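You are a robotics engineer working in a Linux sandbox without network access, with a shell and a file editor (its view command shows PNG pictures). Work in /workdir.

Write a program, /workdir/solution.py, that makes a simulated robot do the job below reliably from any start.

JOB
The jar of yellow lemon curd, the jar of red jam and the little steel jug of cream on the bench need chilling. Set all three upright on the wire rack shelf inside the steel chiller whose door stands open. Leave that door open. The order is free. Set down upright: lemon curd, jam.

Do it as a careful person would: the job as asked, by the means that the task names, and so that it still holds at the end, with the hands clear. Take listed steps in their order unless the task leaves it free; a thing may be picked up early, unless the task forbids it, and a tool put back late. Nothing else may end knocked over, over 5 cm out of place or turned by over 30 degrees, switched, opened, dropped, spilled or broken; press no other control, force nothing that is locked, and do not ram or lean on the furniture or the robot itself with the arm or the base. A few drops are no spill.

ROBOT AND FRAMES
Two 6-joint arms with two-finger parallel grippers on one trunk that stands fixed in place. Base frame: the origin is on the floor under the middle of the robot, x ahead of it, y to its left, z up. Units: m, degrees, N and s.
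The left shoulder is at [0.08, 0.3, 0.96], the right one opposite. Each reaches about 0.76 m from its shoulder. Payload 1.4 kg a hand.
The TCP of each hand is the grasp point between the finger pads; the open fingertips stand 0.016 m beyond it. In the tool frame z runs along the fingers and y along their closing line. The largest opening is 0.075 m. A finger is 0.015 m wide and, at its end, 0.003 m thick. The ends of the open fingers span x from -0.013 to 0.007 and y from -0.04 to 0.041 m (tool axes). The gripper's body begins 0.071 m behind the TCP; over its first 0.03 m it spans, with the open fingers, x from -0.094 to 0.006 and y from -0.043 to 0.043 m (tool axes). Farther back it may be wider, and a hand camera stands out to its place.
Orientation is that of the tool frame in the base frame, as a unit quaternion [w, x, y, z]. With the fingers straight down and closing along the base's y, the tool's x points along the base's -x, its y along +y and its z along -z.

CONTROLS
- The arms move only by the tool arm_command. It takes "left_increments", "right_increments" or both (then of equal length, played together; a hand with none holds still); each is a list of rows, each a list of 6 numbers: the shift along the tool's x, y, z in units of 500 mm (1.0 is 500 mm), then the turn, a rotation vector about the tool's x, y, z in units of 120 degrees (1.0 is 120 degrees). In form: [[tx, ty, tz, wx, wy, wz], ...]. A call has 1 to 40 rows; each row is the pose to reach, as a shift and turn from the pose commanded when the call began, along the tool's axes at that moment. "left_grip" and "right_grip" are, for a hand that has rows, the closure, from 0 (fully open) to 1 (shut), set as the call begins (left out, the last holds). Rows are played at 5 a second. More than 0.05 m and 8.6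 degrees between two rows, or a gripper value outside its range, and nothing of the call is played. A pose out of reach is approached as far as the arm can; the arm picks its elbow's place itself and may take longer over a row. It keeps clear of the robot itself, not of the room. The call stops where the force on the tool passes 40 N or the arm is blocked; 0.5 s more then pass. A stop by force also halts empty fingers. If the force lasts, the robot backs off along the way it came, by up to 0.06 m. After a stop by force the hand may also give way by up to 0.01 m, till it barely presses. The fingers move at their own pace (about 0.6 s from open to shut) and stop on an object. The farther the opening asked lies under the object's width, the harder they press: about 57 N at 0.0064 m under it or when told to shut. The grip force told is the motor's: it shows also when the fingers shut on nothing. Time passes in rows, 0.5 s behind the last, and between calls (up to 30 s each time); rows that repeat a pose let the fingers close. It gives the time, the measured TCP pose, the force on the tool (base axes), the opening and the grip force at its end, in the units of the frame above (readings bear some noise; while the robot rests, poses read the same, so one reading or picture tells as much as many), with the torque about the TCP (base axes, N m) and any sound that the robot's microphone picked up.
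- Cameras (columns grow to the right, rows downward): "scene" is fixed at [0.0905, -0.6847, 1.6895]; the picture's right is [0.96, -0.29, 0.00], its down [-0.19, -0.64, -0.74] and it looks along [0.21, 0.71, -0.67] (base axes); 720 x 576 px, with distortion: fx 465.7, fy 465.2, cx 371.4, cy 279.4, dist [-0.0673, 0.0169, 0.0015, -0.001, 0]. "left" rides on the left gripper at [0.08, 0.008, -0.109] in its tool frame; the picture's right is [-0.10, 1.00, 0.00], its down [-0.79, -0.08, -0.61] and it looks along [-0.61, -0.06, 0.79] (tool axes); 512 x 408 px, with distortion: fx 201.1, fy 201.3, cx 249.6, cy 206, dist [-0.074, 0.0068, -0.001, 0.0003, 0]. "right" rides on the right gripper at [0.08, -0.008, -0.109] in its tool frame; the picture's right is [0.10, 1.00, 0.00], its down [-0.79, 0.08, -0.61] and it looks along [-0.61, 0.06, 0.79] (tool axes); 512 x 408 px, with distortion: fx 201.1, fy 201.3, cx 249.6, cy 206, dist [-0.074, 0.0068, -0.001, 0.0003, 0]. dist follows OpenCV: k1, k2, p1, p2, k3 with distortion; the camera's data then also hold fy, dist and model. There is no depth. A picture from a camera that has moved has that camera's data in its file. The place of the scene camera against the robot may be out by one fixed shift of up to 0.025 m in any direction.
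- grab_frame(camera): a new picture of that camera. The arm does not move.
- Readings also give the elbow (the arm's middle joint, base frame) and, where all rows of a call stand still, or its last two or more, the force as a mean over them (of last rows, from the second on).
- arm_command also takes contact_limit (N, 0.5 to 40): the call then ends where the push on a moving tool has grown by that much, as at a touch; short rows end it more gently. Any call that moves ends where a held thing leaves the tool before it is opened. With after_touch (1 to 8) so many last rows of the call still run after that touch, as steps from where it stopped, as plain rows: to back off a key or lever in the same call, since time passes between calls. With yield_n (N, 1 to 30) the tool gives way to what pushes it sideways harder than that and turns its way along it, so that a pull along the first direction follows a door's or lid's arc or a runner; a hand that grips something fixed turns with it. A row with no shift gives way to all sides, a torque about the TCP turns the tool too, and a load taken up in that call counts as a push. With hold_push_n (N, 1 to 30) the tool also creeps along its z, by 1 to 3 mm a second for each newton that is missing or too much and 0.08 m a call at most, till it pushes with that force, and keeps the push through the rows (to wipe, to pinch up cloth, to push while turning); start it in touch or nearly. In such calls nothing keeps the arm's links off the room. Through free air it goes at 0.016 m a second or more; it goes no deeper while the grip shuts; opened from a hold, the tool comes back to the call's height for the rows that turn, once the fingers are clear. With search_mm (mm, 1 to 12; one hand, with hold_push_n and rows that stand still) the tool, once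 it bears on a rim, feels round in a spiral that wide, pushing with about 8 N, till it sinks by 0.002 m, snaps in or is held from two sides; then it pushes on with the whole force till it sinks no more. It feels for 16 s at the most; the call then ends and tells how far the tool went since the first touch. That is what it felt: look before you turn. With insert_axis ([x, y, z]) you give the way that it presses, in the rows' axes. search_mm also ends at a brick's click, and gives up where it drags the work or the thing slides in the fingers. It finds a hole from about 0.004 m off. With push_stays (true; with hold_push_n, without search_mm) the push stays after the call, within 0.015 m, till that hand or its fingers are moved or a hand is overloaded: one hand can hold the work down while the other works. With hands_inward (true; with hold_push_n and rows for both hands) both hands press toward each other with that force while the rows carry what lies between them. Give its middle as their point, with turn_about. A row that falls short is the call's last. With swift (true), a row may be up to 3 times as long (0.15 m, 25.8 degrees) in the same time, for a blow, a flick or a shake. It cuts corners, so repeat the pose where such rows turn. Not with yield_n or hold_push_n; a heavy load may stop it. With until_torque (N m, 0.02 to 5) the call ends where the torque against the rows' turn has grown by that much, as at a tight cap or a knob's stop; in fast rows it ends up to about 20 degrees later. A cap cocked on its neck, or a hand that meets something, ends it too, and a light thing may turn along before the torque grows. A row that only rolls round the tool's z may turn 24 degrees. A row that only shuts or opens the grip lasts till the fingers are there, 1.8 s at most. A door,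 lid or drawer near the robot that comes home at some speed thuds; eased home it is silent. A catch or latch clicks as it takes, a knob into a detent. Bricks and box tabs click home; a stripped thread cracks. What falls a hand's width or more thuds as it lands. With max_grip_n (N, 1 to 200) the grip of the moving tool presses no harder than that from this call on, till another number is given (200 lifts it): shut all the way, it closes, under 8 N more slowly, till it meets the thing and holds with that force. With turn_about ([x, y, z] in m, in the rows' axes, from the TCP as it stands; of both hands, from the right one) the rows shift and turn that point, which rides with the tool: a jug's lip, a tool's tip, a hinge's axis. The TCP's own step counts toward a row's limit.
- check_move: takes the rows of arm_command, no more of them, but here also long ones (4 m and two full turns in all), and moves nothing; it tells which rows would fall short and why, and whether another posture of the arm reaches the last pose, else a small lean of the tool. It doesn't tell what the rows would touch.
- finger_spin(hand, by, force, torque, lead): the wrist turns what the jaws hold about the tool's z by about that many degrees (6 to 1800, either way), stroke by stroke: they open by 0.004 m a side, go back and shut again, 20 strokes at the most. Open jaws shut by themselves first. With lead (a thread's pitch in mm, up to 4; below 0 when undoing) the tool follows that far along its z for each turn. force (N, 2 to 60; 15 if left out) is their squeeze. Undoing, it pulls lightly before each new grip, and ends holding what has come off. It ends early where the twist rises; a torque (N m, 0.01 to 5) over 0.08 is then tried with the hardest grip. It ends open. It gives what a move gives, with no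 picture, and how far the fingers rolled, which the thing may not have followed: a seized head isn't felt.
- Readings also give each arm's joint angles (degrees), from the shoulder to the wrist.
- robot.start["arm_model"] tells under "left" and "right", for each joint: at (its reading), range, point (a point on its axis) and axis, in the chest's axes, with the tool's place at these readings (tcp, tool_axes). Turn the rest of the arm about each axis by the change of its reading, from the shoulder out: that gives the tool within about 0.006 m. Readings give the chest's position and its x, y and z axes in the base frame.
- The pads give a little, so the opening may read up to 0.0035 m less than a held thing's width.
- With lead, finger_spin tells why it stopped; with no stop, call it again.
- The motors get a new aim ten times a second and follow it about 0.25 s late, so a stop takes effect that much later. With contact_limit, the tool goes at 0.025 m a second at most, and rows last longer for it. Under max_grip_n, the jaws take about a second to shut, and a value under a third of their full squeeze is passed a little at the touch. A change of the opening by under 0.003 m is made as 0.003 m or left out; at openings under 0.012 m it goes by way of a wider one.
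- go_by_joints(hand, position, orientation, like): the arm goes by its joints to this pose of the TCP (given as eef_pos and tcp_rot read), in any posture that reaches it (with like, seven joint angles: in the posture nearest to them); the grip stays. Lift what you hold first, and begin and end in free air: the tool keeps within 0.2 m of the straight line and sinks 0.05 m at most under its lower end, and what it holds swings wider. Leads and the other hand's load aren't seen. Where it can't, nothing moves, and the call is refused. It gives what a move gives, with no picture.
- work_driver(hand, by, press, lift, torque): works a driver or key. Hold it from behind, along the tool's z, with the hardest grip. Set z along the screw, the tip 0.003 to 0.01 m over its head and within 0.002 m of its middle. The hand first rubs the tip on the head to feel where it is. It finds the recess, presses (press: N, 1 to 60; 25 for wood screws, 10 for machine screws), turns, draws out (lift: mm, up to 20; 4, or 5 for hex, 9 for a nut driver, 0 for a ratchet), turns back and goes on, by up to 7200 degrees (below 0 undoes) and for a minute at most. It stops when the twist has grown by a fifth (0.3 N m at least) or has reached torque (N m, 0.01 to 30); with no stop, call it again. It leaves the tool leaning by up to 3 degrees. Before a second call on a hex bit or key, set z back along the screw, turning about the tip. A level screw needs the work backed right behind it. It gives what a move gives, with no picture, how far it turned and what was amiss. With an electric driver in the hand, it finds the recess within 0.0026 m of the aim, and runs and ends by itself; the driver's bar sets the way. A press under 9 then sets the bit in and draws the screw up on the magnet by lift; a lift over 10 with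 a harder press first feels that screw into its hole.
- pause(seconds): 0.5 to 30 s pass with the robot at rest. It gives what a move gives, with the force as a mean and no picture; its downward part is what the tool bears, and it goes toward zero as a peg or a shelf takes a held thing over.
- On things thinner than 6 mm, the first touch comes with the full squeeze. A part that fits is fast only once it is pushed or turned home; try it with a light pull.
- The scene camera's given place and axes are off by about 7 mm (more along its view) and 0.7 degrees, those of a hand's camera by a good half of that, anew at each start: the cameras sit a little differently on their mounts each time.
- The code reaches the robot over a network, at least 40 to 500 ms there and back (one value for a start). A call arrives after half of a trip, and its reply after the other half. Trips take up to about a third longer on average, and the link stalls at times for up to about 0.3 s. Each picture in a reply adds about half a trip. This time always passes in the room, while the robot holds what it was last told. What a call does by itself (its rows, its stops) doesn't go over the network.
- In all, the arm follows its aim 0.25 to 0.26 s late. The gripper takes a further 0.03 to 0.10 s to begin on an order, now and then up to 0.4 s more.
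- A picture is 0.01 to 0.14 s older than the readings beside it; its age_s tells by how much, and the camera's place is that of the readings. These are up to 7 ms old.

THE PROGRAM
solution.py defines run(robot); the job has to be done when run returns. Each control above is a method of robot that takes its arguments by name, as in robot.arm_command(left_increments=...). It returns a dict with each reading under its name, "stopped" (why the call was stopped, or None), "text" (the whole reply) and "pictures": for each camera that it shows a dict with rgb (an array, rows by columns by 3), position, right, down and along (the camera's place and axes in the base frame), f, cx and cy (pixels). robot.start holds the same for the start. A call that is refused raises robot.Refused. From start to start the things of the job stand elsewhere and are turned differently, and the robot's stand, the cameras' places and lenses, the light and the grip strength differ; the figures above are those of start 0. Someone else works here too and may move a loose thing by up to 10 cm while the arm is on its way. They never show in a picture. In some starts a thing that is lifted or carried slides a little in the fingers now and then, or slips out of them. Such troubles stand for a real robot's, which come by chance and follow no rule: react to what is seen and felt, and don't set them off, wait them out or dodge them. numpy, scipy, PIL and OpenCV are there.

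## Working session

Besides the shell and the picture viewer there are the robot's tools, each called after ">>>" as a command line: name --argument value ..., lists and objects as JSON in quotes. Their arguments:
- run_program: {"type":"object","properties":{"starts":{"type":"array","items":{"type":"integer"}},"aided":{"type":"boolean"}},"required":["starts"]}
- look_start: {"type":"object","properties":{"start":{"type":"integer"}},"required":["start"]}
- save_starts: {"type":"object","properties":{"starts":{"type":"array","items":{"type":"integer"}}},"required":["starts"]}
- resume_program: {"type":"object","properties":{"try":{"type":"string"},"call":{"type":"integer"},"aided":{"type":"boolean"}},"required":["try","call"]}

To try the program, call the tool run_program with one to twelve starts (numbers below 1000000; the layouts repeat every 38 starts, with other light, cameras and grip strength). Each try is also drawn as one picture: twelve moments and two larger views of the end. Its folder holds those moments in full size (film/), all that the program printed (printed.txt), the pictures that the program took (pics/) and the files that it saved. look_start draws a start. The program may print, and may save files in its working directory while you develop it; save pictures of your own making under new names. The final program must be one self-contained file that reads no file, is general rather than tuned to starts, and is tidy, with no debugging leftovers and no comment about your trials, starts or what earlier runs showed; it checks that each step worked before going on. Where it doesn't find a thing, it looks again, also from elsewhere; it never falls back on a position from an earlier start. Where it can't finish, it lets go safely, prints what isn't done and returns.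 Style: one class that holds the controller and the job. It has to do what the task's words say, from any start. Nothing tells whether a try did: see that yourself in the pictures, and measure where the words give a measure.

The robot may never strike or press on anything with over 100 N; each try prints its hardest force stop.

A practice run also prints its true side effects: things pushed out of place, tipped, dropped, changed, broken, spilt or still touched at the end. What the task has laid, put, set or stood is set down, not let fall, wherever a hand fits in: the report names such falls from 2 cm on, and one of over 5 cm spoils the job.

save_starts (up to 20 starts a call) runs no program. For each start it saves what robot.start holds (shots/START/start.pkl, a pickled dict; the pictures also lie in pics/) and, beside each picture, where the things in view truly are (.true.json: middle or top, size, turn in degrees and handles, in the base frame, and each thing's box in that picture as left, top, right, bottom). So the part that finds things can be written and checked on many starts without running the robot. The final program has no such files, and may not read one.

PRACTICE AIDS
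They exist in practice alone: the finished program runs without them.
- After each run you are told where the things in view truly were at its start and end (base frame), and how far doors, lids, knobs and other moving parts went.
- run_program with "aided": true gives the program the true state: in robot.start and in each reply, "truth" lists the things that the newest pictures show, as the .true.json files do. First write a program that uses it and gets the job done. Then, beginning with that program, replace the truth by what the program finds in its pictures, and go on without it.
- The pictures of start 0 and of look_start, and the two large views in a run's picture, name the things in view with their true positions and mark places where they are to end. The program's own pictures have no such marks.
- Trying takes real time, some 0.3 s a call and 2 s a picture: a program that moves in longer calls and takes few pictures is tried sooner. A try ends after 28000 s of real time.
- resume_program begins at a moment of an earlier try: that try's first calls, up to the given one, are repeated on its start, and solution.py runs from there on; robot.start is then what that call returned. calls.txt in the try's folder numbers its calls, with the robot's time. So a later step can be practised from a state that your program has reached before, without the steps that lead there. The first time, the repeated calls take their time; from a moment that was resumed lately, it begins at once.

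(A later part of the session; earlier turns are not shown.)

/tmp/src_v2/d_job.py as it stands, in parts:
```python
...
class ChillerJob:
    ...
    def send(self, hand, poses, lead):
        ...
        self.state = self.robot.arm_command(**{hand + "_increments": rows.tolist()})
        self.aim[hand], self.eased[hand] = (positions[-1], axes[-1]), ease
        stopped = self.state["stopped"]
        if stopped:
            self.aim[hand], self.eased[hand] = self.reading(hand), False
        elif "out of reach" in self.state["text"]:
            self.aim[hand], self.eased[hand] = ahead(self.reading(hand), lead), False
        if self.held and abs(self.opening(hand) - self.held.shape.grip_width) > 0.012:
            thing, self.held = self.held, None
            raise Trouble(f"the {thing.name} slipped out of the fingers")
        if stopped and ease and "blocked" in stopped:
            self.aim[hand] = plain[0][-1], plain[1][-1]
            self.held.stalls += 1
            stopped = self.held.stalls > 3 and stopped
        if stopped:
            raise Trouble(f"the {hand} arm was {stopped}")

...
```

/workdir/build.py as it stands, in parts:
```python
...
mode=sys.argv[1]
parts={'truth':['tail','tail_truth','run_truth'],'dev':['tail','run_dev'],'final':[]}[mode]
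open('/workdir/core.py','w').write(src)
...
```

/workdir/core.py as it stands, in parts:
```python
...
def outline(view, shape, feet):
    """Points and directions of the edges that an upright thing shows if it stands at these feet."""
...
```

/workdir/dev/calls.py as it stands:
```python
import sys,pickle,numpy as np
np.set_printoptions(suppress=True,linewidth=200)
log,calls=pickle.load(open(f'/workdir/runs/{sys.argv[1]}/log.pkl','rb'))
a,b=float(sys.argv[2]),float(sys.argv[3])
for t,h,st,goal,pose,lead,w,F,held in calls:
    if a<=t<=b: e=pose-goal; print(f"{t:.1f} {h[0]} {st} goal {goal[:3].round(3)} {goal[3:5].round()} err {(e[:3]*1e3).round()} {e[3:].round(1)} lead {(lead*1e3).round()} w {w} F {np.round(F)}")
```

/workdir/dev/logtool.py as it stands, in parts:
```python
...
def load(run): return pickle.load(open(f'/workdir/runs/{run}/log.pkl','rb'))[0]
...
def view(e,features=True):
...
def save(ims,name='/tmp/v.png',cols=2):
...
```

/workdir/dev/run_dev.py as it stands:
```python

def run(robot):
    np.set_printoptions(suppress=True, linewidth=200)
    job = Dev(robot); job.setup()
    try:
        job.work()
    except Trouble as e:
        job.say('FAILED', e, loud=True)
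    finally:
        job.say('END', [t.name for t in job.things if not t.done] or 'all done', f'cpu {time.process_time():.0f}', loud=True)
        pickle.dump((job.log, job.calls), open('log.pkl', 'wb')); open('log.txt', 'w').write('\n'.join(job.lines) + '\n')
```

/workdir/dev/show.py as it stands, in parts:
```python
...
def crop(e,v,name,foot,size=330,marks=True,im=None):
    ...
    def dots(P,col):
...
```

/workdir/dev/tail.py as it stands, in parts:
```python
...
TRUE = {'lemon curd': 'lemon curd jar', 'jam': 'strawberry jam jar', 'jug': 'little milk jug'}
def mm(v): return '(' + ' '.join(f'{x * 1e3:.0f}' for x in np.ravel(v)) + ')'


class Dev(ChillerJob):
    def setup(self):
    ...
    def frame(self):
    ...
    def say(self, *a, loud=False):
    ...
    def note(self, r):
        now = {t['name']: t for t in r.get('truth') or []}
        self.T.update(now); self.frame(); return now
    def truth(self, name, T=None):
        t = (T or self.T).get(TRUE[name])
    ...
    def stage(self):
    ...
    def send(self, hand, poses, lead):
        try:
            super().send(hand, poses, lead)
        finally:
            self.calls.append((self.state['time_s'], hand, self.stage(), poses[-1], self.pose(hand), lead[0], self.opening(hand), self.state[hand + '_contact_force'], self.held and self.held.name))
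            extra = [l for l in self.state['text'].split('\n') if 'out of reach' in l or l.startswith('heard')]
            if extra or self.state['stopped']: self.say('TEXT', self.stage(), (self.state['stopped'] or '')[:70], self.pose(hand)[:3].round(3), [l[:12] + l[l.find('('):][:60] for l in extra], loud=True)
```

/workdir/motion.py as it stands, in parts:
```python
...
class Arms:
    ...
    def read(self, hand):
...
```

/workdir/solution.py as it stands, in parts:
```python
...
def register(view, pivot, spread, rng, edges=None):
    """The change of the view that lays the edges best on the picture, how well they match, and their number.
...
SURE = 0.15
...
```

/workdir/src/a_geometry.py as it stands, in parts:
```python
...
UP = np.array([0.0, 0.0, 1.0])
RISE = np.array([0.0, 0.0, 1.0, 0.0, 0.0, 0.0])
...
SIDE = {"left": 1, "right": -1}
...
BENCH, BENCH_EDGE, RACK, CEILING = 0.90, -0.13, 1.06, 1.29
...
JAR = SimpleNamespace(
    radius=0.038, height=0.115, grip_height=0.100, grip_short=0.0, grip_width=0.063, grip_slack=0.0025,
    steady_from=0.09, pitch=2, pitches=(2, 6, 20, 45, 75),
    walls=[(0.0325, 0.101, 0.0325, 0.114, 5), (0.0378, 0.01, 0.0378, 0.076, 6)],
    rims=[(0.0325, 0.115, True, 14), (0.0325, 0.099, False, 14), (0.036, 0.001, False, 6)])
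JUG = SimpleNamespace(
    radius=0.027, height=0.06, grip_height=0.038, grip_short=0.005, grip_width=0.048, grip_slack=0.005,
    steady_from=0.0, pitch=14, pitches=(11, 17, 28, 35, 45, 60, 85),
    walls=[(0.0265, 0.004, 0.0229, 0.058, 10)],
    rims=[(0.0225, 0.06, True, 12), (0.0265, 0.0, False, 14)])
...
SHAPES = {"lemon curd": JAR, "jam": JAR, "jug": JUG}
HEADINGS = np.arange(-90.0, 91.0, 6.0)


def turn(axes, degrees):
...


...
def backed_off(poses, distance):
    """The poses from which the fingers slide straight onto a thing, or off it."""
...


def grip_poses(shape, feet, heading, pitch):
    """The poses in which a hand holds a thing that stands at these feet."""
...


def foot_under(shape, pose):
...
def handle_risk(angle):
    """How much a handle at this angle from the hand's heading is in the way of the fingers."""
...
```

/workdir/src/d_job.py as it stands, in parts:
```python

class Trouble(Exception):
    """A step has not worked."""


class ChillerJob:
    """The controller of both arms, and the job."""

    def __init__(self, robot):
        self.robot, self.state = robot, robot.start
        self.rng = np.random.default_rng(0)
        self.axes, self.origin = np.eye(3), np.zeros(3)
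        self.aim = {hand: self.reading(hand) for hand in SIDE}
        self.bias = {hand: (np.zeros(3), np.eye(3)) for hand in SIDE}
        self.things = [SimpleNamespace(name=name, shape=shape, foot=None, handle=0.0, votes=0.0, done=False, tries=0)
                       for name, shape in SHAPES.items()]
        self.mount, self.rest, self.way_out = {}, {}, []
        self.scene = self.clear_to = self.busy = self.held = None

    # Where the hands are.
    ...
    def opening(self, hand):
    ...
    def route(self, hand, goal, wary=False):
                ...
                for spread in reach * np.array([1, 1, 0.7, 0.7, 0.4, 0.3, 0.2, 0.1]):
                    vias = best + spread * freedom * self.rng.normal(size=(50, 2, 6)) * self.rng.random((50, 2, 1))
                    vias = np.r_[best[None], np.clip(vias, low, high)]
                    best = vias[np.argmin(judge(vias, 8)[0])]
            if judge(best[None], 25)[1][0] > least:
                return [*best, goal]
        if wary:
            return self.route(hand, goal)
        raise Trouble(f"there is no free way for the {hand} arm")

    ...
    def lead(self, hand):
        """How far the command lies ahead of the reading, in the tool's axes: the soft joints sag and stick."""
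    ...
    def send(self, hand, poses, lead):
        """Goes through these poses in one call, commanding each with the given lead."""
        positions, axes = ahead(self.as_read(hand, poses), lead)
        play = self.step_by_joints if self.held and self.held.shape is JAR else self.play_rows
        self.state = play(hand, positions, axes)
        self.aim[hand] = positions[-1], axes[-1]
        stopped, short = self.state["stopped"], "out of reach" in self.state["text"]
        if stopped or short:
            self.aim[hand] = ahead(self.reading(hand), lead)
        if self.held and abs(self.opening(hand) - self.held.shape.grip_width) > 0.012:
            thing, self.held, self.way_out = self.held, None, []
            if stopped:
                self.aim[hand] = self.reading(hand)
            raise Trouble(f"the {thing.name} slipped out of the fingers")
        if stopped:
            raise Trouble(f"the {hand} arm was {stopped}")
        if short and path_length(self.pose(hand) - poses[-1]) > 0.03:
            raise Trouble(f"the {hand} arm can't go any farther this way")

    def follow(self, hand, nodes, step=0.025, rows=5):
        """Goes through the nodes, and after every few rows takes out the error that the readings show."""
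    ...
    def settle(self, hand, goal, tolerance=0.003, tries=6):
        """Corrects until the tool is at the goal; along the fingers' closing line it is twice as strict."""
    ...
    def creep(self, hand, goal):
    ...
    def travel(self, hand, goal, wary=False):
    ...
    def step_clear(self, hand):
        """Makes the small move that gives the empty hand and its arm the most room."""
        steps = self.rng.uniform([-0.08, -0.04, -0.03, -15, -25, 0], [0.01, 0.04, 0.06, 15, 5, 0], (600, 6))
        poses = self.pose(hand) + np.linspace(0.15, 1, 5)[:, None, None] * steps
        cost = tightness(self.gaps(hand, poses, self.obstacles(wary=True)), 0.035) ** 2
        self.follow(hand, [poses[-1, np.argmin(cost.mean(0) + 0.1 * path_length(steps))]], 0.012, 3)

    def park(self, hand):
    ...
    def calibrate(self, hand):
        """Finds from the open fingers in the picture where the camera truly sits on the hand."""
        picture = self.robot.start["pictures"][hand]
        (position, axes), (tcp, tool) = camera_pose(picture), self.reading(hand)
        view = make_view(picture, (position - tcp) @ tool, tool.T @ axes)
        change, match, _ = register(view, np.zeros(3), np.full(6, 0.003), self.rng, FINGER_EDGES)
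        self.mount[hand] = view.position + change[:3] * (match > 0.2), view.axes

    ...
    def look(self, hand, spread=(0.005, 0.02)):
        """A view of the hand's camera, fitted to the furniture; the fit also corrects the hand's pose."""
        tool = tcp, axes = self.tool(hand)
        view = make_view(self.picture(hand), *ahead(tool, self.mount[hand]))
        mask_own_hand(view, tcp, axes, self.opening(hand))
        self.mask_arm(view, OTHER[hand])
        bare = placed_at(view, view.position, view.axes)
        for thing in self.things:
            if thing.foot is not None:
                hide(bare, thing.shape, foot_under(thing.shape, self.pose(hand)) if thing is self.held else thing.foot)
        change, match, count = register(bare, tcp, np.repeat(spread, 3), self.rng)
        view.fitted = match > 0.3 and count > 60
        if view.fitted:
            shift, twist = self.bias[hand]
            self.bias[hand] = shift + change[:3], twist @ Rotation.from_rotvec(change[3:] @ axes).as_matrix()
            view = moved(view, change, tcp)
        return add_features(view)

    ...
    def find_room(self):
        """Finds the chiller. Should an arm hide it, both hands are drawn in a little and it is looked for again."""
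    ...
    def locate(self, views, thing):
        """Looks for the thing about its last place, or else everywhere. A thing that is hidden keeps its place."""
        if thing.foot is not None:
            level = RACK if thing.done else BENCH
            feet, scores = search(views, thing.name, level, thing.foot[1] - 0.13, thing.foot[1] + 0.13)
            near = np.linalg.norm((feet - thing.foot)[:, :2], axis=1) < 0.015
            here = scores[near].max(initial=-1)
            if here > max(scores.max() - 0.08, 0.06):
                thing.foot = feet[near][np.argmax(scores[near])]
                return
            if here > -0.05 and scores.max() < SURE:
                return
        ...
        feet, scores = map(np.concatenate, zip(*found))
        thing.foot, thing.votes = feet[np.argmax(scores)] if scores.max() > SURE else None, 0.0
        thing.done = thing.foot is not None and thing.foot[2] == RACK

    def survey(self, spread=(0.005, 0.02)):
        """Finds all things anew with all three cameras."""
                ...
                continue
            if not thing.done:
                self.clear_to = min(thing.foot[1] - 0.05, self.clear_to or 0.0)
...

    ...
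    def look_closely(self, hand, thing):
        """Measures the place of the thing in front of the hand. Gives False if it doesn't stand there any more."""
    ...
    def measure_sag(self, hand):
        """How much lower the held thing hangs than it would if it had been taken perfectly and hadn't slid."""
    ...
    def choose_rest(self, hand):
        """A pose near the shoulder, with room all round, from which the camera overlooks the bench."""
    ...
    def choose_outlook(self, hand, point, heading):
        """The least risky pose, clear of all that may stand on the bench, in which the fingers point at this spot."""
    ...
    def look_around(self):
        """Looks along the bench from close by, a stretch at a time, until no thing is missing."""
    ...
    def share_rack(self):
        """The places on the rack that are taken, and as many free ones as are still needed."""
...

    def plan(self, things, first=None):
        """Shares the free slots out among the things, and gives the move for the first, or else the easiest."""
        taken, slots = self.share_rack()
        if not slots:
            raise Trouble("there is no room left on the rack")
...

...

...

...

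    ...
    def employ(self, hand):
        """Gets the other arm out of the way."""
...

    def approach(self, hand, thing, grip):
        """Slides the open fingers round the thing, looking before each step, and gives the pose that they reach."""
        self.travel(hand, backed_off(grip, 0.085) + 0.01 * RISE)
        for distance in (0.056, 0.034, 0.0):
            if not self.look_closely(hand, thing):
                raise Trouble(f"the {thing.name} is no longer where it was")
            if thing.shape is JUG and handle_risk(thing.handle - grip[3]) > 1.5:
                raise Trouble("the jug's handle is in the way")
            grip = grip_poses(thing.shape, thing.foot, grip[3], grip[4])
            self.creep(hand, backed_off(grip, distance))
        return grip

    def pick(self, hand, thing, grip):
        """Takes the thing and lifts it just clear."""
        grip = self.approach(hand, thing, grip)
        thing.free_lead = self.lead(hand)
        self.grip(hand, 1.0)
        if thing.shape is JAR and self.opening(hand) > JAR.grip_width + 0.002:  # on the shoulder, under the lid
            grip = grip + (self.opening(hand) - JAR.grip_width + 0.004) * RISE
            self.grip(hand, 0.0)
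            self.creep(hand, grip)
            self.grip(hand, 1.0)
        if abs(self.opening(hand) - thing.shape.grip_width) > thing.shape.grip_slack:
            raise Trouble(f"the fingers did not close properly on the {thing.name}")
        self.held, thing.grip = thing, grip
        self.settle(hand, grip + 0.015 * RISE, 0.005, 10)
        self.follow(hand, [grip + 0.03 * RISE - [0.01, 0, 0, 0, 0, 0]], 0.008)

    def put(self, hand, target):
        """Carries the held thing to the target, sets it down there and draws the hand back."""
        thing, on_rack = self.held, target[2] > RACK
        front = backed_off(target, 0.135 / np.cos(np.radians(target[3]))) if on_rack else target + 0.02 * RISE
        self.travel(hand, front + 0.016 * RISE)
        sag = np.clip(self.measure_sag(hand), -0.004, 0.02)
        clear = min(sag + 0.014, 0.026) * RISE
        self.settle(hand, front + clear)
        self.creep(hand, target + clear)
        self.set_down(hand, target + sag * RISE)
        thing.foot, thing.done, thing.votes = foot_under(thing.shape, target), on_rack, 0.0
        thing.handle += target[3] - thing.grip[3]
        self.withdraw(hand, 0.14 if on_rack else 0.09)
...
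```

```bash
cd /workdir && python - <<'E'
def sub(path, old, new):
    s=open(path).read(); assert s.count(old)==1,(old,s.count(old)); open(path,'w').write(s.replace(old,new))
D='src/d_job.py'
sub(D,'''class Trouble(Exception):
    """A step has not worked."""


''','')
s=open(D).read().replace('raise Trouble(','raise RuntimeError(').replace('"""The controller of both arms, and the job."""','"""The controller of both arms, and the job. A step that has not worked raises a RuntimeError."""'); open(D,'w').write(s)
sub(D,'''        self.things = [SimpleNamespace(name=name, shape=shape, foot=None, handle=0.0, votes=0.0, done=False, tries=0)
                       for name, shape in SHAPES.items()]
        self.mount, self.rest, self.way_out = {}, {}, []
        self.scene = self.clear_to = self.busy = self.held = None
''','''        self.things = [SimpleNamespace(name=name, shape=shape, foot=None, handle=0.0, votes=0.0, on_rack=False,
                                       seen=False, tries=0) for name, shape in SHAPES.items()]
        self.mount, self.rest = {}, {}
        self.scene = self.clear_to = self.held = self.way_out = None
        self.busy, self.finished = "left", False
''')
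s=open(D).read().replace('thing.done','thing.on_rack'); open(D,'w').write(s)
sub(D,'thing, self.held, self.way_out = self.held, None, []','thing, self.held = self.held, None')
sub(D,'''        change, match, count = register(bare, tcp, np.repeat(spread, 3), self.rng)
        view.fitted = match > 0.3 and count > 60
''','''        change, match, count = register(bare, tcp, np.repeat(spread, 3), self.rng)
        if match < 0.5:  # the play in the wrist may have gone over to its other side
            wide = register(bare, tcp, np.repeat((0.01, 0.045), 3), self.rng)
            change, match, count = wide if wide[1] > match + 0.04 else (change, match, count)
        view.fitted = match > (0.3 if count > 60 else 0.45)
''')
sub(D,'''                thing.foot = feet[near][np.argmax(scores[near])]
''','''                thing.foot, thing.seen = feet[near][np.argmax(scores[near])], True
''')
sub(D,'''        thing.foot, thing.votes = feet[np.argmax(scores)] if scores.max() > SURE else None, 0.0
        thing.on_rack = thing.foot is not None and thing.foot[2] == RACK
''','''        thing.seen, thing.votes = scores.max() > SURE, 0.0
        thing.foot = feet[np.argmax(scores)] if thing.seen else None
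        thing.on_rack = thing.seen and thing.foot[2] == RACK
''')
sub(D,'self.rng.uniform([-0.08, -0.04, -0.03, -15, -25, 0], [0.01, 0.04, 0.06, 15, 5, 0], (600, 6))','self.rng.uniform([-0.08, -0.04, -0.03, -15, -25, 0], [0.03, 0.04, 0.06, 15, 5, 0], (800, 6))')
s=open(D).read()
a=s.index('    def approach(self')
s=s[:a]+'''    def approach(self, hand, thing, grip):
        """Slides the open fingers round the thing, looking before each step, and gives the pose that they reach."""
        start = backed_off(grip, 0.085) + 0.01 * RISE
        self.travel(hand, start)
        for distance in (0.056, 0.034, 0.0):
            if not self.look_closely(hand, thing):
                raise RuntimeError(f"the {thing.name} is no longer where it was")
            if thing.shape is JUG and handle_risk(thing.handle - grip[3]) > 1.5:
                raise RuntimeError("the jug's handle is in the way")
            grip, self.way_out = grip_poses(thing.shape, thing.foot, grip[3], grip[4]), start
            self.creep(hand, backed_off(grip, distance))
        return grip

    def pick(self, hand, thing, grip):
        """Takes the thing and lifts it just clear."""
        grip = self.approach(hand, thing, grip)
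        thing.free_lead = self.lead(hand)
        self.grip(hand, 1.0)
        if thing.shape is JAR and self.opening(hand) > JAR.grip_width + 0.002:  # on the shoulder, under the lid
            grip = grip + (self.opening(hand) - JAR.grip_width + 0.004) * RISE
            self.grip(hand, 0.0)
            self.creep(hand, grip)
            self.grip(hand, 1.0)
        if abs(self.opening(hand) - thing.shape.grip_width) > thing.shape.grip_slack:
            raise RuntimeError(f"the fingers did not close properly on the {thing.name}")
        self.held, self.way_out, thing.grip = thing, None, grip
        self.settle(hand, grip + 0.015 * RISE, 0.005, 10)
        self.follow(hand, [grip + 0.03 * RISE - [0.01, 0, 0, 0, 0, 0]], 0.008)

    def put(self, hand, target):
        """Carries the held thing to the target, sets it down there and draws the hand back."""
        thing, on_rack = self.held, target[2] > RACK
        front = backed_off(target, 0.135 / np.cos(np.radians(target[3]))) if on_rack else target + 0.02 * RISE
        self.travel(hand, front + 0.016 * RISE)
        sag = np.clip(self.measure_sag(hand), -0.004, 0.02)
        clear = min(sag + 0.014, 0.026) * RISE
        self.settle(hand, front + clear)
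        self.way_out = front + clear if on_rack else backed_off(target, 0.085) + 0.01 * RISE
        self.creep(hand, target + clear)
        thing.foot, thing.on_rack, thing.seen, thing.votes = foot_under(thing.shape, target), on_rack, False, 0.0
        thing.handle += target[3] - thing.grip[3]
        self.set_down(hand, target + sag * RISE)
        self.withdraw(hand)

    def set_down(self, hand, target):
        """Lowers the held thing, hands its weight over to what it stands on, and opens the fingers."""
        below = target - 0.004 * RISE
        self.follow(hand, [below], 0.004, 2)
        loaded, free = self.lead(hand), self.held.free_lead
        unbend = Rotation.from_matrix(loaded[1].T @ free[1]).as_rotvec()
        for share in (0.33, 0.67, 1.0):
            twist = loaded[1] @ Rotation.from_rotvec(share * unbend).as_matrix()
            self.send(hand, below[None], (loaded[0] + share * (free[0] - loaded[0]), twist))
        self.held = None
        self.send(hand, np.r_[below[:2], self.pose(hand)[2], below[3:]][None], free)
        self.grip(hand, 0.0)

    def withdraw(self, hand):
        """Draws the hand straight back, out of the chiller or off the thing that stands between its fingers."""
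        if self.way_out is not None:
            pose = self.pose(hand) * [1, 1, 1, 1, 1, 0]
            distance = min(np.linalg.norm((pose - self.way_out)[:3]), 0.045)
            self.follow(hand, [backed_off(pose, distance) + 0.004 * RISE], 0.005, 2)
            self.follow(hand, [self.way_out], 0.012, 2)
            self.way_out = None

    def recover(self):
        """After a step that failed: puts back what is held, frees the hand, and looks at everything again."""
        hand = self.busy
        if not self.held:
            self.grip(hand, 0.0)
            self.send(hand, self.pose(hand)[None], (np.zeros(3), np.eye(3)))
        self.withdraw(hand)
        if self.held:
            self.put(hand, self.held.grip)
        self.step_clear(hand)
        self.survey()

    def shift(self):
        """Has a close look at the thing that is next and, if the plan still holds then, moves it."""
        move = self.plan()
        thing, hand, planned = move.thing, move.hand, move.thing.foot
        thing.tries += 0.1
        self.employ(hand)
        outlook = self.choose_outlook(hand, thing.foot + 0.6 * thing.shape.height * UP, move.grip[3])[1]
        self.travel(hand, outlook, wary=True)
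        self.survey()
        if thing.foot is None or np.linalg.norm(thing.foot - planned) > 0.04:
            return
        move = self.plan(thing)
        if move.hand == hand and move.thing is thing:
            self.pick(hand, thing, move.grip)
            self.put(hand, move.target)
            self.locate([self.look(hand)], thing)
            if not thing.seen:
                raise RuntimeError(f"the {thing.name} is not seen where it was set down")

    def waiting(self):
        return [thing for thing in self.things if thing.foot is not None and not thing.on_rack]

    def get_ready(self):
        self.find_room()
        for hand in SIDE:
            self.calibrate(hand)
            self.rest[hand] = self.choose_rest(hand)
            self.step_clear(hand)
            self.park(hand)
        self.survey((0.01, 0.045))

    def advance(self):
        """Moves one more thing or, if none is left on the bench, gets the hands clear and checks the whole."""
        self.look_around()
        if self.waiting():
            self.shift()
        else:
            self.park(self.busy)
            self.survey()
            self.finished = not self.waiting()

    def let_go(self):
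        """Sets a thing that is still held down where it is, and gets the hand clear."""
        hand, pose = self.busy, self.pose(self.busy)
        if self.held:
            pose[2] = (RACK if pose[2] > RACK and pose[0] > 0.03 else BENCH) + self.held.shape.grip_height
            self.way_out, self.held.seen = backed_off(pose, 0.085) + 0.01 * RISE, False
            self.set_down(hand, pose)
        self.grip(hand, 0.0)
        self.withdraw(hand)
        self.park(hand)

    def attempt(self, step, times=1):
        """Whether the step has worked within so many tries."""
        for _ in range(times):
            try:
                step()
                return True
            except (RuntimeError, self.robot.Refused) as trouble:
                print(f"Trouble: {trouble}.")
        return False

    def work(self):
        if self.attempt(self.get_ready, 3):
            for _ in range(ROUNDS):
                if self.finished or not (self.attempt(self.advance) or self.attempt(self.recover, 3)):
                    break
            if not self.finished:
                self.attempt(self.let_go, 3)
        for thing in self.things:
            if not (thing.on_rack and thing.seen):
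                print(f"Not done: the {thing.name} has not been seen to stand on the rack.")
'''
open(D,'w').write(s)
sub(D,'''    def plan(self, things, first=None):
        """Shares the free slots out among the things, and gives the move for the first, or else the easiest."""
        taken, slots = self.share_rack()
''','''    def plan(self, first=None):
        """Shares the free slots out among the waiting things, and gives the move for the first, or else the easiest."""
        things, (taken, slots) = self.waiting(), self.share_rack()
''')
sub('src/a_geometry.py','HEADINGS = np.arange(-90.0, 91.0, 6.0)\n','HEADINGS = np.arange(-90.0, 91.0, 6.0)\nROUNDS = 24\n')
open('dev/run_final.py','w').write('''

def run(robot):
    ChillerJob(robot).work()
''')
sub('build.py',"'final':[]","'final':['run_final']")
T='dev/tail.py'
sub(T,'''    def plan(self, things, first=None):
        m = super().plan(things, first)''','''    def plan(self, first=None):
        m = super().plan(first)''')
sub(T,'not thing.done','not thing.on_rack')
sub(T,'''        self.T.update(now); self.frame(); return now
''','''        for n, t in now.items():
            old = self.T.get(n)
            if old and not (self.held and TRUE[self.held.name] == n):
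                d = np.subtract(t['centre'], old['centre'])
                if np.abs(d).max() > 0.004 and not (t['centre'][2] > 1.06 > old['centre'][2]) and not (n in TRUE.values() and old['centre'][2] > 1.06):
                    self.say('MOVED', n[:18], mm(d @ turn('z', getattr(self, 'tyaw', 0))), 'tilt', t.get('tilt'), self.stage(), loud=True)
        self.T.update(now); self.frame(); return now
''')
sub(T,"self.held and self.held.name))\n            extra","self.held and self.held.name))\n            self.slip_pose = poses[-1]\n            extra")
sub(T,"(self.state['stopped'] or '')[:70], self.pose(hand)[:3].round(3)","(self.state['stopped'] or '')[15:60], mm(poses[-1][:3])")
open('dev/run_dev.py','w').write('''

def run(robot):
    np.set_printoptions(suppress=True, linewidth=200)
    job = Dev(robot); job.setup()
    try:
        job.work()
    finally:
        job.say('END', f'cpu {time.process_time():.0f}', loud=True)
        pickle.dump((job.log, job.calls), open('log.pkl', 'wb')); open('log.txt', 'w').write('\\n'.join(job.lines) + '\\n')
''')
E
python build.py dev && python -c "import solution" && grep -n "Trouble\|\.done" solution.py | head
```

```text
1139:                print(f"Trouble: {trouble}.")
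```

>>> run_program --starts '[1,4]' --aided true

```text
start 1: the program crashed; ended at 20 s after 14 calls; force stops 0; side effects: none; picture: runs/027_start1/film.png
truly, at the start (base frame, m): little milk jug middle [0.508, -0.013, 0.93], turned 41.0 degrees; lemon curd jar middle [0.51, 0.17, 0.957], turned 59.0 degrees; strawberry jam jar middle [0.544, -0.117, 0.957], turned 165.0 degrees; small dough roll tray middle [0.5, -0.293, 0.906], turned -90.0 degrees; right dough roll middle [0.5, -0.343, 0.92], turned 90.0 degrees; left dough roll middle [0.5, -0.243, 0.92], turned 90.0 degrees; spare lids drawer middle [0.624, 0.33, 0.711], slid to 0.0 (shut 0.0, open 0.42); blast chiller door middle [0.296, 0.569, 1.105], turned to 90.0 degrees (shut 0.0, open 100.0); dough prover door middle [0.598, -0.251, 1.106], turned to 0.0 degrees (shut 0.0, open 100.0); water jug middle [0.536, -0.597, 0.965], turned -130.0 degrees; prover water dish middle [0.69, -0.34, 0.968], turned 90.0 degrees; bulk cupboard left door middle [0.478, -0.208, 0.501], turned to 0.0 degrees (shut 0.0, open 100.0)
truly, at the end (base frame, m): little milk jug middle [0.508, -0.013, 0.93], turned 41.0 degrees; blast chiller shelf top [0.75, 0.34, 1.06], turned 90.0 degrees; lemon curd jar middle [0.51, 0.17, 0.957], turned 59.0 degrees; strawberry jam jar middle [0.544, -0.117, 0.957], turned 165.0 degrees; blast chiller door middle [0.296, 0.569, 1.105], turned to 90.0 degrees (shut 0.0, open 100.0); left dough roll middle [0.5, -0.243, 0.92], turned 90.0 degrees; small dough roll tray middle [0.5, -0.293, 0.906], turned -90.0 degrees; right dough roll middle [0.5, -0.343, 0.92], turned 90.0 degrees; dough prover door middle [0.598, -0.251, 1.106], turned to 0.0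 degrees (shut 0.0, open 100.0)
truly, parts that move: spare lids drawer slides from 0 (shut) to 420 (open) mm: 0 at the start, 0 to 0 on the way, 0 at the end; blast chiller door turns from 0 (shut) to 100 (open) degrees: 90 at the start, 90 to 90 on the way, 90 at the end; dough prover door turns from 0 (shut) to 100 (open) degrees: 0 at the start, 0 to 0 on the way, 0 at the end; bulk cupboard left door turns from 0 (shut) to 100 (open) degrees: 0 at the start, 0 to 0 on the way, 0 at the end
19 END cpu 4
Traceback (most recent call last):
  File "solution.py", line 1241, in run
    job.work()
    ~~~~~~~~^^
  File "solution.py", line 1143, in work
    if self.attempt(self.get_ready, 3):
       ~~~~~~~~~~~~^^^^^^^^^^^^^^^^^^^
  File "solution.py", line 1136, in attempt
    step()
    ~~~~^^
  File "solution.py", line 1109, in get_ready
    self.survey((0.01, 0.045))
    ~~~~~~~~~~~^^^^^^^^^^^^^^^
  File "solution.py", line 1211, in survey
    super().survey(*a)
    ~~~~~~~~~~~~~~^^^^
  File "solution.py", line 842, in survey
    views = [view for view in [self.look(hand, spread) for hand in SIDE] if view.fitted] + [self.look_from_above()]
                               ~~~~~~~~~^^^^^^^^^^^^^^
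  File "solution.py", line 1199, in look
    view = super().look(hand, *a, **k); self.record(hand, view)
  File "solution.py", line 785, in look
    view = make_view(self.picture(hand), *ahead(tool, self.mount[hand]))
                     ~~~~~~~~~~~~^^^^^^
  File "solution.py", line 1188, in picture
    r = self.robot.grab_frame(camera=camera); self.now = self.note(r); self.last = r['pictures'][camera]
                                                         ~~~~~~~~~^^^
  File "solution.py", line 1177, in note
    d = np.subtract(t['centre'], old['centre'])
                    ~^^^^^^^^^^
KeyError: 'centre'

start 4: the program crashed; ended at 22 s after 16 calls; force stops 0; side effects: none; picture: runs/027_start4/film.png
truly, at the start (base frame, m): little milk jug middle [0.352, 0.096, 0.93], turned -178.0 degrees; lemon curd jar middle [0.365, 0.223, 0.957], turned 59.0 degrees; strawberry jam jar middle [0.363, -0.052, 0.957], turned -164.0 degrees; blast chiller door middle [0.146, 0.419, 1.105], turned to 90.0 degrees (shut 0.0, open 100.0); dough prover door middle [0.448, -0.401, 1.106], turned to 0.0 degrees (shut 0.0, open 100.0); right dough roll middle [0.35, -0.268, 0.92], turned 90.0 degrees; small dough roll tray middle [0.35, -0.218, 0.906], turned -90.0 degrees; prover water dish middle [0.54, -0.49, 0.968], turned 90.0 degrees; water jug middle [0.386, -0.747, 0.965], turned -130.0 degrees; left dough roll middle [0.35, -0.168, 0.92], turned 90.0 degrees; spare lids drawer middle [0.474, 0.18, 0.711], slid to 0.0 (shut 0.0, open 0.42); blast chiller switch middle [0.425, 0.02, 1.346], turned to 0.0 degrees (shut 0.0, open 24.0)
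truly, at the end (base frame, m): little milk jug middle [0.352, 0.096, 0.93], turned -178.0 degrees; blast chiller shelf top [0.6, 0.19, 1.06], turned 90.0 degrees; lemon curd jar middle [0.365, 0.223, 0.957], turned 59.0 degrees; strawberry jam jar middle [0.363, -0.052, 0.957], turned -164.0 degrees; blast chiller door middle [0.146, 0.419, 1.105], turned to 90.0 degrees (shut 0.0, open 100.0); right dough roll middle [0.35, -0.268, 0.92], turned 90.0 degrees; small dough roll tray middle [0.35, -0.218, 0.906], turned -90.0 degrees; left dough roll middle [0.35, -0.168, 0.92], turned 90.0 degrees; dough prover door middle [0.448, -0.401, 1.106], turned to 0.0 degrees (shut 0.0, open 100.0); blast chiller switch middle [0.425, 0.02, 1.346], turned to 0.0 degrees (shut 0.0, open 24.0); prover water dish middle [0.54, -0.49, 0.968], turned 90.0 degrees; mint leaves drawer middle [0.078, 0.389, 1.462], slid to 0.0 (shut 0.0, open 0.115)
truly, parts that move: blast chiller door turns from 0 (shut) to 100 (open) degrees: 90 at the start, 90 to 90 on the way, 90 at the end; dough prover door turns from 0 (shut) to 100 (open) degrees: 0 at the start, 0 to 0 on the way, 0 at the end; spare lids drawer slides from 0 (shut) to 420 (open) mm: 0 at the start, 0 to 0 on the way, 0 at the end; blast chiller switch turns from 0 (shut) to 24 (open) degrees: 0 at the start, 0 to 0 on the way, 0 at the end; mint leaves drawer slides from 0 (shut) to 115 (open) mm: 0 at the start, 0 to 0 on the way, 0 at the end
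21 END cpu 5
Traceback (most recent call last):
  File "solution.py", line 1241, in run
    job.work()
    ~~~~~~~~^^
  File "solution.py", line 1143, in work
    if self.attempt(self.get_ready, 3):
       ~~~~~~~~~~~~^^^^^^^^^^^^^^^^^^^
  File "solution.py", line 1136, in attempt
    step()
    ~~~~^^
  File "solution.py", line 1109, in get_ready
    self.survey((0.01, 0.045))
    ~~~~~~~~~~~^^^^^^^^^^^^^^^
  File "solution.py", line 1211, in survey
    super().survey(*a)
    ~~~~~~~~~~~~~~^^^^
  File "solution.py", line 842, in survey
    views = [view for view in [self.look(hand, spread) for hand in SIDE] if view.fitted] + [self.look_from_above()]
                               ~~~~~~~~~^^^^^^^^^^^^^^
  File "solution.py", line 1199, in look
    view = super().look(hand, *a, **k); self.record(hand, view)
  File "solution.py", line 785, in look
    view = make_view(self.picture(hand), *ahead(tool, self.mount[hand]))
                     ~~~~~~~~~~~~^^^^^^
  File "solution.py", line 1188, in picture
    r = self.robot.grab_frame(camera=camera); self.now = self.note(r); self.last = r['pictures'][camera]
                                                         ~~~~~~~~~^^^
  File "solution.py", line 1177, in note
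    d = np.subtract(t['centre'], old['centre'])
                    ~^^^^^^^^^^
KeyError: 'centre'
```

```bash
cd /workdir && cat > dev/sub.py <<'E'
def sub(path, old, new):
    s=open(path).read(); assert s.count(old)==1,(old,s.count(old)); open(path,'w').write(s.replace(old,new))
A,B,C,D,T='src/a_geometry.py','src/b_vision.py','src/c_things.py','src/d_job.py','dev/tail.py'
E
python - <<'E'
from dev.sub import *
sub(T,"if old and not (self.held","if old and 'centre' in t and not (self.held")
sub(D,'''            self.calibrate(hand)
            self.rest[hand]''','''            self.rest[hand]''')
sub(D,'''        self.mount, self.rest = {}, {}
''','''        self.mount, self.rest = {hand: self.calibrate(hand) for hand in SIDE}, {}
''')
sub(D,'''        """Finds from the open fingers in the picture where the camera truly sits on the hand."""
        picture = self.robot.start["pictures"][hand]''','''        """Where the camera truly sits on the hand, found from the open fingers in its first picture."""
        picture = self.state["pictures"][hand]''')
sub(D,'        self.mount[hand] = view.position + change[:3] * (match > 0.2), view.axes','        return view.position + change[:3] * (match > 0.2), view.axes')
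E
python build.py dev && python -c "
import solution,lib
from types import SimpleNamespace as S
j=solution.Dev(S(start=lib.start(1))); print(j.mount['left'][0])"
```

```text
[ 0.0752  0.0087 -0.1094]
```

>>> run_program --starts '[1,4]' --aided true

```text
start 1: the program ran to its end; ended at 318 s after 240 calls; force stops 0; side effects: none; picture: runs/028_start1/film.png
truly, at the start (base frame, m): little milk jug middle [0.508, -0.013, 0.93], turned 41.0 degrees; lemon curd jar middle [0.51, 0.17, 0.957], turned 59.0 degrees; strawberry jam jar middle [0.544, -0.117, 0.957], turned 165.0 degrees; small dough roll tray middle [0.5, -0.293, 0.906], turned -90.0 degrees; right dough roll middle [0.5, -0.343, 0.92], turned 90.0 degrees; left dough roll middle [0.5, -0.243, 0.92], turned 90.0 degrees; spare lids drawer middle [0.624, 0.33, 0.711], slid to 0.0 (shut 0.0, open 0.42); blast chiller door middle [0.296, 0.569, 1.105], turned to 90.0 degrees (shut 0.0, open 100.0); dough prover door middle [0.598, -0.251, 1.106], turned to 0.0 degrees (shut 0.0, open 100.0); water jug middle [0.536, -0.597, 0.965], turned -130.0 degrees; prover water dish middle [0.69, -0.34, 0.968], turned 90.0 degrees; bulk cupboard left door middle [0.478, -0.208, 0.501], turned to 0.0 degrees (shut 0.0, open 100.0)
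truly, at the end (base frame, m): little milk jug middle [0.665, 0.343, 1.09], turned 23.0 degrees; lemon curd jar middle [0.66, 0.209, 1.117], turned 60.0 degrees; strawberry jam jar middle [0.657, 0.467, 1.117], turned 167.0 degrees; blast chiller door middle [0.296, 0.569, 1.105], turned to 90.0 degrees (shut 0.0, open 100.0); left dough roll middle [0.5, -0.243, 0.92], turned 90.0 degrees; small dough roll tray middle [0.5, -0.293, 0.906], turned -90.0 degrees; right dough roll middle [0.5, -0.343, 0.92], turned 90.0 degrees; dough prover door middle [0.598, -0.251, 1.106], turned to 0.0 degrees (shut 0.0, open 100.0)
truly, parts that move: spare lids drawer slides from 0 (shut) to 420 (open) mm: 0 at the start, 0 to 0 on the way, 0 at the end; blast chiller door turns from 0 (shut) to 100 (open) degrees: 90 at the start, 90 to 90 on the way, 90 at the end; dough prover door turns from 0 (shut) to 100 (open) degrees: 0 at the start, 0 to 0 on the way, 0 at the end; bulk cupboard left door turns from 0 (shut) to 100 (open) degrees: 0 at the start, 0 to 0 on the way, 0 at the end; blast chiller switch turns from 0 (shut) to 24 (open) degrees: 0 at the start, 0 to 0 on the way, 0 at the end; dough prover switch turns from 0 (shut) to 24 (open) degrees: 0 at the start, 0 to 0 on the way, 0 at the end; mint leaves drawer slides from 0 (shut) to 115 (open) mm: 0 at the start, 0 to 0 on the way, 0 at the end
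45 MOVED lemon curd jar (13 -95 0) tilt 0 survey
238 close jug (-2 1 -1) handle -179 
241 close jug (-2 1 -1) handle -179 
244 close jug (0 2 -0) handle -179 
316 END cpu 65

start 4: the program ran to its end; ended at 313 s after 249 calls; force stops 0; side effects: none; picture: runs/028_start4/film.png
truly, at the start (base frame, m): little milk jug middle [0.352, 0.096, 0.93], turned -178.0 degrees; lemon curd jar middle [0.365, 0.223, 0.957], turned 59.0 degrees; strawberry jam jar middle [0.363, -0.052, 0.957], turned -164.0 degrees; blast chiller door middle [0.146, 0.419, 1.105], turned to 90.0 degrees (shut 0.0, open 100.0); dough prover door middle [0.448, -0.401, 1.106], turned to 0.0 degrees (shut 0.0, open 100.0); right dough roll middle [0.35, -0.268, 0.92], turned 90.0 degrees; small dough roll tray middle [0.35, -0.218, 0.906], turned -90.0 degrees; prover water dish middle [0.54, -0.49, 0.968], turned 90.0 degrees; water jug middle [0.386, -0.747, 0.965], turned -130.0 degrees; left dough roll middle [0.35, -0.168, 0.92], turned 90.0 degrees; spare lids drawer middle [0.474, 0.18, 0.711], slid to 0.0 (shut 0.0, open 0.42); blast chiller switch middle [0.425, 0.02, 1.346], turned to 0.0 degrees (shut 0.0, open 24.0)
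truly, at the end (base frame, m): little milk jug middle [0.488, 0.069, 1.09], turned 154.0 degrees; lemon curd jar middle [0.503, 0.314, 1.117], turned 84.0 degrees; strawberry jam jar middle [0.503, 0.191, 1.117], turned -157.0 degrees; right dough roll middle [0.35, -0.268, 0.92], turned 90.0 degrees; blast chiller door middle [0.146, 0.426, 1.105], turned to 91.7 degrees (shut 0.0, open 100.0); small dough roll tray middle [0.35, -0.218, 0.906], turned -90.0 degrees; left dough roll middle [0.35, -0.168, 0.92], turned 90.0 degrees; dough prover door middle [0.448, -0.401, 1.106], turned to 0.0 degrees (shut 0.0, open 100.0); prover water dish middle [0.54, -0.49, 0.968], turned 90.0 degrees; blast chiller switch middle [0.425, 0.02, 1.346], turned to 0.0 degrees (shut 0.0, open 24.0); mint leaves drawer middle [0.078, 0.389, 1.462], slid to 0.0 (shut 0.0, open 0.115)
truly, parts that move: blast chiller door turns from 0 (shut) to 100 (open) degrees: 90 at the start, 90 to 91.7 on the way, 91.7 at the end; dough prover door turns from 0 (shut) to 100 (open) degrees: 0 at the start, 0 to 0 on the way, 0 at the end; spare lids drawer slides from 0 (shut) to 420 (open) mm: 0 at the start, 0 to 0 on the way, 0 at the end; blast chiller switch turns from 0 (shut) to 24 (open) degrees: 0 at the start, 0 to 0 on the way, 0 at the end; mint leaves drawer slides from 0 (shut) to 115 (open) mm: 0 at the start, 0 to 0 on the way, 0 at the end
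94 MOVED blast chiller door (0 7 0) tilt None put
212 close jug (3 9 7) handle 4 
216 close jug (3 9 7) handle 4 
Trouble: the jug is no longer where it was.
312 END cpu 67
```

```bash
cd /workdir && awk '$1>=60 && $1<=112 || $1>=195 && $1<=250' runs/028_start4/log.txt | cut -c1-250; python dev/calls.py 028_start4 72 100 | cut -c1-140; cat dev/show.py
```

```text
61 #6 look approach left True (0 2 4) [ 0.9 -1.5  0.4]
61 close jam (-0 -0 1)  
65 #7 look approach left True (1 0 0) [ 0.1 -0.1  0.1]
65 close jam (1 -0 1)  
68 #8 look approach left True (0 1 0) [ 0.  -0.1  0.1]
68 close jam (2 -1 1)  
74 grip 1.0 0.0629 [ -0.065  -0.243   1.001 -24.074   5.998  -0.072]
80 route put left (121 6 25 38 18) [[-0.04, -0.15, 1.1, -43.96, 4.02, -0.17], [-0.07, 0.02, 1.17, -43.96, 3.01, -0.08], [-0.06, 0.04, 1.18, -15.0, 2.0, 0.0]]
94 MOVED blast chiller door (0 7 0) tilt None put
94 #9 look put left True (-0 -2 3) [-0.1 -0.2 -0.3]
94 sag jam (3) ('(2 -0 7)', 5)
110 grip 0.0 0.0749 [  0.073  -0.001   1.167 -15.359   1.595   0.233]
198 #19 look survey left True (2 2 2) [-1.3 -1.3  1.5]
198 #20 look survey right True (4 7 -1) [-0.9  0.1  0.5]
198 survey lemon curd (-0 2 1)  
198 survey jam (3 2 1)  
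198 survey jug (-3 1 0) handle -2 
198 PLAN jug r 0.12 (-76 -96) h36 p11 -> rack (-125) h0
198 route approach right (72 90 28 39) [[-0.15, -0.2, 1.01, 48.81, 20.8, 0.4], [-0.12, -0.23, 1.03, 57.48, 14.18, 0.2], [-0.14, -0.15, 0.95, 36.0, 11.0, 0.0]]
208 #22 look approach right True (0 -3 1) [ 0.2  0.5 -0.1]
208 close jug (1 2 2) handle -2 
212 #23 look approach right True (-1 -1 1) [-0.   0.1 -0.2]
212 close jug (3 9 7) handle 4 
216 #24 look approach right True (-0 -0 -0) [-0.1 -0.1  0.1]
216 close jug (3 9 7) handle 4 
218 grip 0.0 0.0749 [-0.097 -0.106  0.947 36.174 10.531  0.054]
229 #25 look survey left True (-0 -1 0) [ 0.1  0.1 -0.1]
229 #26 look survey right True (1 -0 -1) [ 0.1  0.3 -0.2]
229 survey lemon curd (-0 1 1)  
229 survey jam (3 1 1)  
229 survey jug (-0 -1 0) handle -2 
229 PLAN jug r 0.11 (-73 -97) h30 p11 -> rack (-125) h0
229 route shift right (61 47 18 48) [[-0.22, -0.15, 1.18, 19.96, 19.25, 0.34], [-0.27, -0.17, 1.06, 39.21, 11.49, 0.17], [-0.19, -0.17, 1.0, 30.0, 25.0, 0.0]]
242 #28 look survey left True (-0 -0 -1) [-0.2 -0.2 -0. ]
242 #29 look survey right True (-1 3 2) [-0.5 -0.5  0.6]
242 survey lemon curd (-0 0 1)  
242 survey jam (-0 0 1)  
242 survey jug (-0 -2 0) handle -2 
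242 PLAN jug r 0.11 (-73 -98) h30 p11 -> rack (-125) h0
242 route approach right (85 101 17 37) [[-0.14, -0.14, 1.07, 45.5, 15.52, 0.05], [-0.11, -0.19, 1.06, 54.93, 9.33, 0.03], [-0.15, -0.14, 0.95, 30.0, 11.0, 0.0]]
72.1 l approach goal [-0.065 -0.243  1.001] [-24.   6.] err [-1. -1.  0.] [ 0.1  0.  -0.2] lead [-0. -1.  2.] w 0.0749 F [-3.  4. -0.]
74.6 l pick goal [-0.065 -0.243  1.016] [-24.   6.] err [  0.  -1. -13.] [-0.2  1.4  0.9] lead [-0. -1.  2.] w 0.0629 F [ 1. -1. -5.]
75.5 l pick goal [-0.065 -0.243  1.016] [-24.   6.] err [ -2.   2. -12.] [-0.2  2.3  1.5] lead [-13.   0.  -1.] w 0.0629 F [ 1. -2. -7.]
76.4 l pick goal [-0.065 -0.243  1.016] [-24.   6.] err [ -2.   3. -12.] [-0.2  2.1  1.6] lead [-26.  -1.  -1.] w 0.0629 F [ 0.  0. -5.]
77.3 l pick goal [-0.065 -0.243  1.016] [-24.   6.] err [ -2.   3. -11.] [0.  1.9 1.4] lead [-38.  -2.  -1.] w 0.0629 F [ 1. -3. -3.]
78.2 l pick goal [-0.065 -0.243  1.016] [-24.   6.] err [-2.  2. -7.] [-0.1  1.   0.8] lead [-49.  -3.  -1.] w 0.0629 F [-0. -2. -8.]
79.0 l pick goal [-0.065 -0.243  1.016] [-24.   6.] err [ 0.  1. -1.] [-0.1 -0.   0.1] lead [-56.  -4.  -0.] w 0.0629 F [-1.  2. -9.]
79.9 l pick goal [-0.075 -0.243  1.031] [-24.   6.] err [ 1. -1.  2.] [ 0.  -1.  -0.3] lead [-57.  -6.   0.] w 0.0629 F [  2.  -1. -10.]
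81.3 l put goal [-0.066 -0.221  1.05 ] [-29.   5.] err [ 1. -3. 10.] [ 0.5 -0.  -1.6] lead [-55.  -5.  -1.] w 0.0629 F [ 2. -6. -6.]
82.2 l put goal [-0.058 -0.197  1.067] [-34.   5.] err [-2. -1. -6.] [ 0.2  1.4 -1.7] lead [-45.  -4.  -1.] w 0.0629 F [ 3. -5. -4.]
83.1 l put goal [-0.051 -0.173  1.085] [-39.   4.] err [-2. -1. -3.] [-0.   0.6 -1.9] lead [-51.  -4.  -2.] w 0.0629 F [ 0. -1. -8.]
84.1 l put goal [-0.043 -0.149  1.102] [-44.   4.] err [ -2.  -1. -11.] [ 0.1  1.2 -2.5] lead [-54.  -4.  -2.] w 0.0629 F [ -1.  -2. -11.]
85.0 l put goal [-0.047 -0.12   1.114] [-44.   4.] err [-1. -3.  5.] [-0.5 -0.6 -1. ] lead [-65.  -5.  -4.] w 0.0627 F [ 0. -2. -6.]
86.0 l put goal [-0.051 -0.09   1.125] [-44.   4.] err [ 1. -1.  5.] [-0.1 -0.7 -1. ] lead [-59.  -3.  -4.] w 0.0624 F [-1. -2. -5.]
86.9 l put goal [-0.055 -0.061  1.137] [-44.   3.] err [ 0. -1.  1.] [-0.1 -0.4 -1. ] lead [-54.  -3.  -4.] w 0.0624 F [ -2.  -2. -11.]
87.8 l put goal [-0.059 -0.032  1.148] [-44.   3.] err [ 1. -1.  5.] [ 0.  -1.4 -0.6] lead [-54.  -3.  -4.] w 0.0624 F [ 0. -1. -9.]
88.8 l put goal [-0.063 -0.003  1.16 ] [-44.   3.] err [ 1. -1.  4.] [ 0.  -1.2 -0.8] lead [-49.  -4.  -4.] w 0.0624 F [ -2.  -2. -12.]
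89.8 l put goal [-0.066  0.02   1.169] [-42.   3.] err [ 0. -1.  6.] [-0.3 -0.8 -0.3] lead [-45.  -5.  -4.] w 0.0624 F [ -1.  -0. -10.]
90.7 l put goal [-0.065  0.024  1.17 ] [-36.   3.] err [-1. -0.  5.] [-0.5 -0.   1.5] lead [-39.  -4.  -4.] w 0.0624 F [ 5.  3. -1.]
91.7 l put goal [-0.064  0.027  1.172] [-30.   3.] err [-0.  1. -6.] [0.  1.7 1.1] lead [-34.  -2.  -3.] w 0.0624 F [ 3.  1. -1.]
92.6 l put goal [-0.064  0.031  1.174] [-24.   2.] err [-0.  1. -5.] [0.2 1.3 1.3] lead [-39.  -2.  -4.] w 0.0624 F [ 2. -0. -6.]
93.5 l put goal [-0.063  0.034  1.175] [-20.   2.] err [-1.  1. -4.] [-0.3  1.1  1. ] lead [-45.  -2.  -4.] w 0.0624 F [ 2.  1. -3.]
94.4 l put goal [-0.063  0.036  1.176] [-15.   2.] err [-0.  0. -3.] [0.1 1.  1.4] lead [-49.  -1.  -5.] w 0.0624 F [ 1.  1. -7.]
95.9 l put goal [-0.046  0.03   1.176] [-15.   3.] err [-2.  0. -8.] [0.2 0.9 0.2] lead [-53.  -0.  -6.] w 0.0624 F [-2.  2. -8.]
96.8 l put goal [-0.029  0.026  1.176] [-15.   3.] err [-1.  0.  1.] [ 0.1 -0.1 -0.1] lead [-61.  -0.  -5.] w 0.0624 F [-2.  1. -9.]
97.7 l put goal [-0.012  0.022  1.176] [-15.   3.] err [ 0.  0. -2.] [0.1 0.3 0.1] lead [-60.  -0.  -4.] w 0.0624 F [-4.  1. -9.]
98.7 l put goal [0.004 0.017 1.176] [-15.   2.] err [-0.  1. -0.] [ 0.3 -0.  -0. ] lead [-62.  -1.  -4.] w 0.0624 F [-3.  2. -7.]
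99.6 l put goal [0.021 0.013 1.176] [-15.   2.] err [ 0.  0. -2.] [-0.1 -0.2 -0.3] lead [-63.  -1.  -4.] w 0.0624 F [-3.  1. -8.]
from logtool import *
def crop(e,v,name,foot,size=330,marks=True,im=None):
    sh=SHAPES[name]; c=project(v,foot+sh.height/2*UP); d=(foot+sh.height/2*UP-v.position)@v.axes[:,2]; half=max(14,v.focal[0]*(sh.height*.55+.025)/d)
    k=size/(2*half); s=-1 if e['camera']!='scene' else 1
    M=np.array([[s*k,0,size/2-s*k*c[0]],[0,s*k,size/2-s*k*c[1]]])
    o=cv2.warpAffine(rgb(e) if im is None else im,M,(size,size),flags=cv2.INTER_CUBIC)
    o=np.clip(o*(230/np.percentile(o,98)),0,255).astype(np.uint8)
    def dots(P,col):
        for p in project(v,P)@M[:,:2].T+M[:,2]: cv2.circle(o,tuple(int(x) for x in p.round()),1,col,-1)
    if marks: dots(outline(v,sh,foot[None])[0][0],(0,255,0))
    return o,dots
if __name__=='__main__':
    ims=[]
    for a in sys.argv[1:]:
        r,i=a.split(':'); e=load(r)[int(i)]; v=view(e); t=e['truth']['jug']
        o,dots=crop(e,v,'jug',t[0]); h=np.radians(t[1])
        dots(t[0]+HANDLE[:,:1]*[np.cos(h),np.sin(h),0]+HANDLE[:,1:]*UP,(255,0,0)); ims.append(o)
    save(ims,cols=4)
```

```bash
cd /workdir && cat > dev/show2.py <<'E'
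from show import *
# usage: name RUN:idx ...   green = truth, magenta = belief after this look
name=sys.argv[1]; ims=[]
for a in sys.argv[2:]:
    r,i=a.split(':'); L=load(r); e=L[int(i)]; v=view(e); t=e['truth'][name]; b=L[min(int(i)+1,len(L)-1)]['belief'][name][0]
    ims.append(crop(e,v,name,t[0],marks=False)[0]); o,dots=crop(e,v,name,t[0])
    if b is not None: dots(outline(v,SHAPES[name],b[None])[0][0],(255,0,255))
    ims.append(o)
save(ims,cols=4)
E
cd dev && python show2.py jug 028_start4:22 028_start4:23 028_start4:24 028_start4:31
```

```text
(no output)
```

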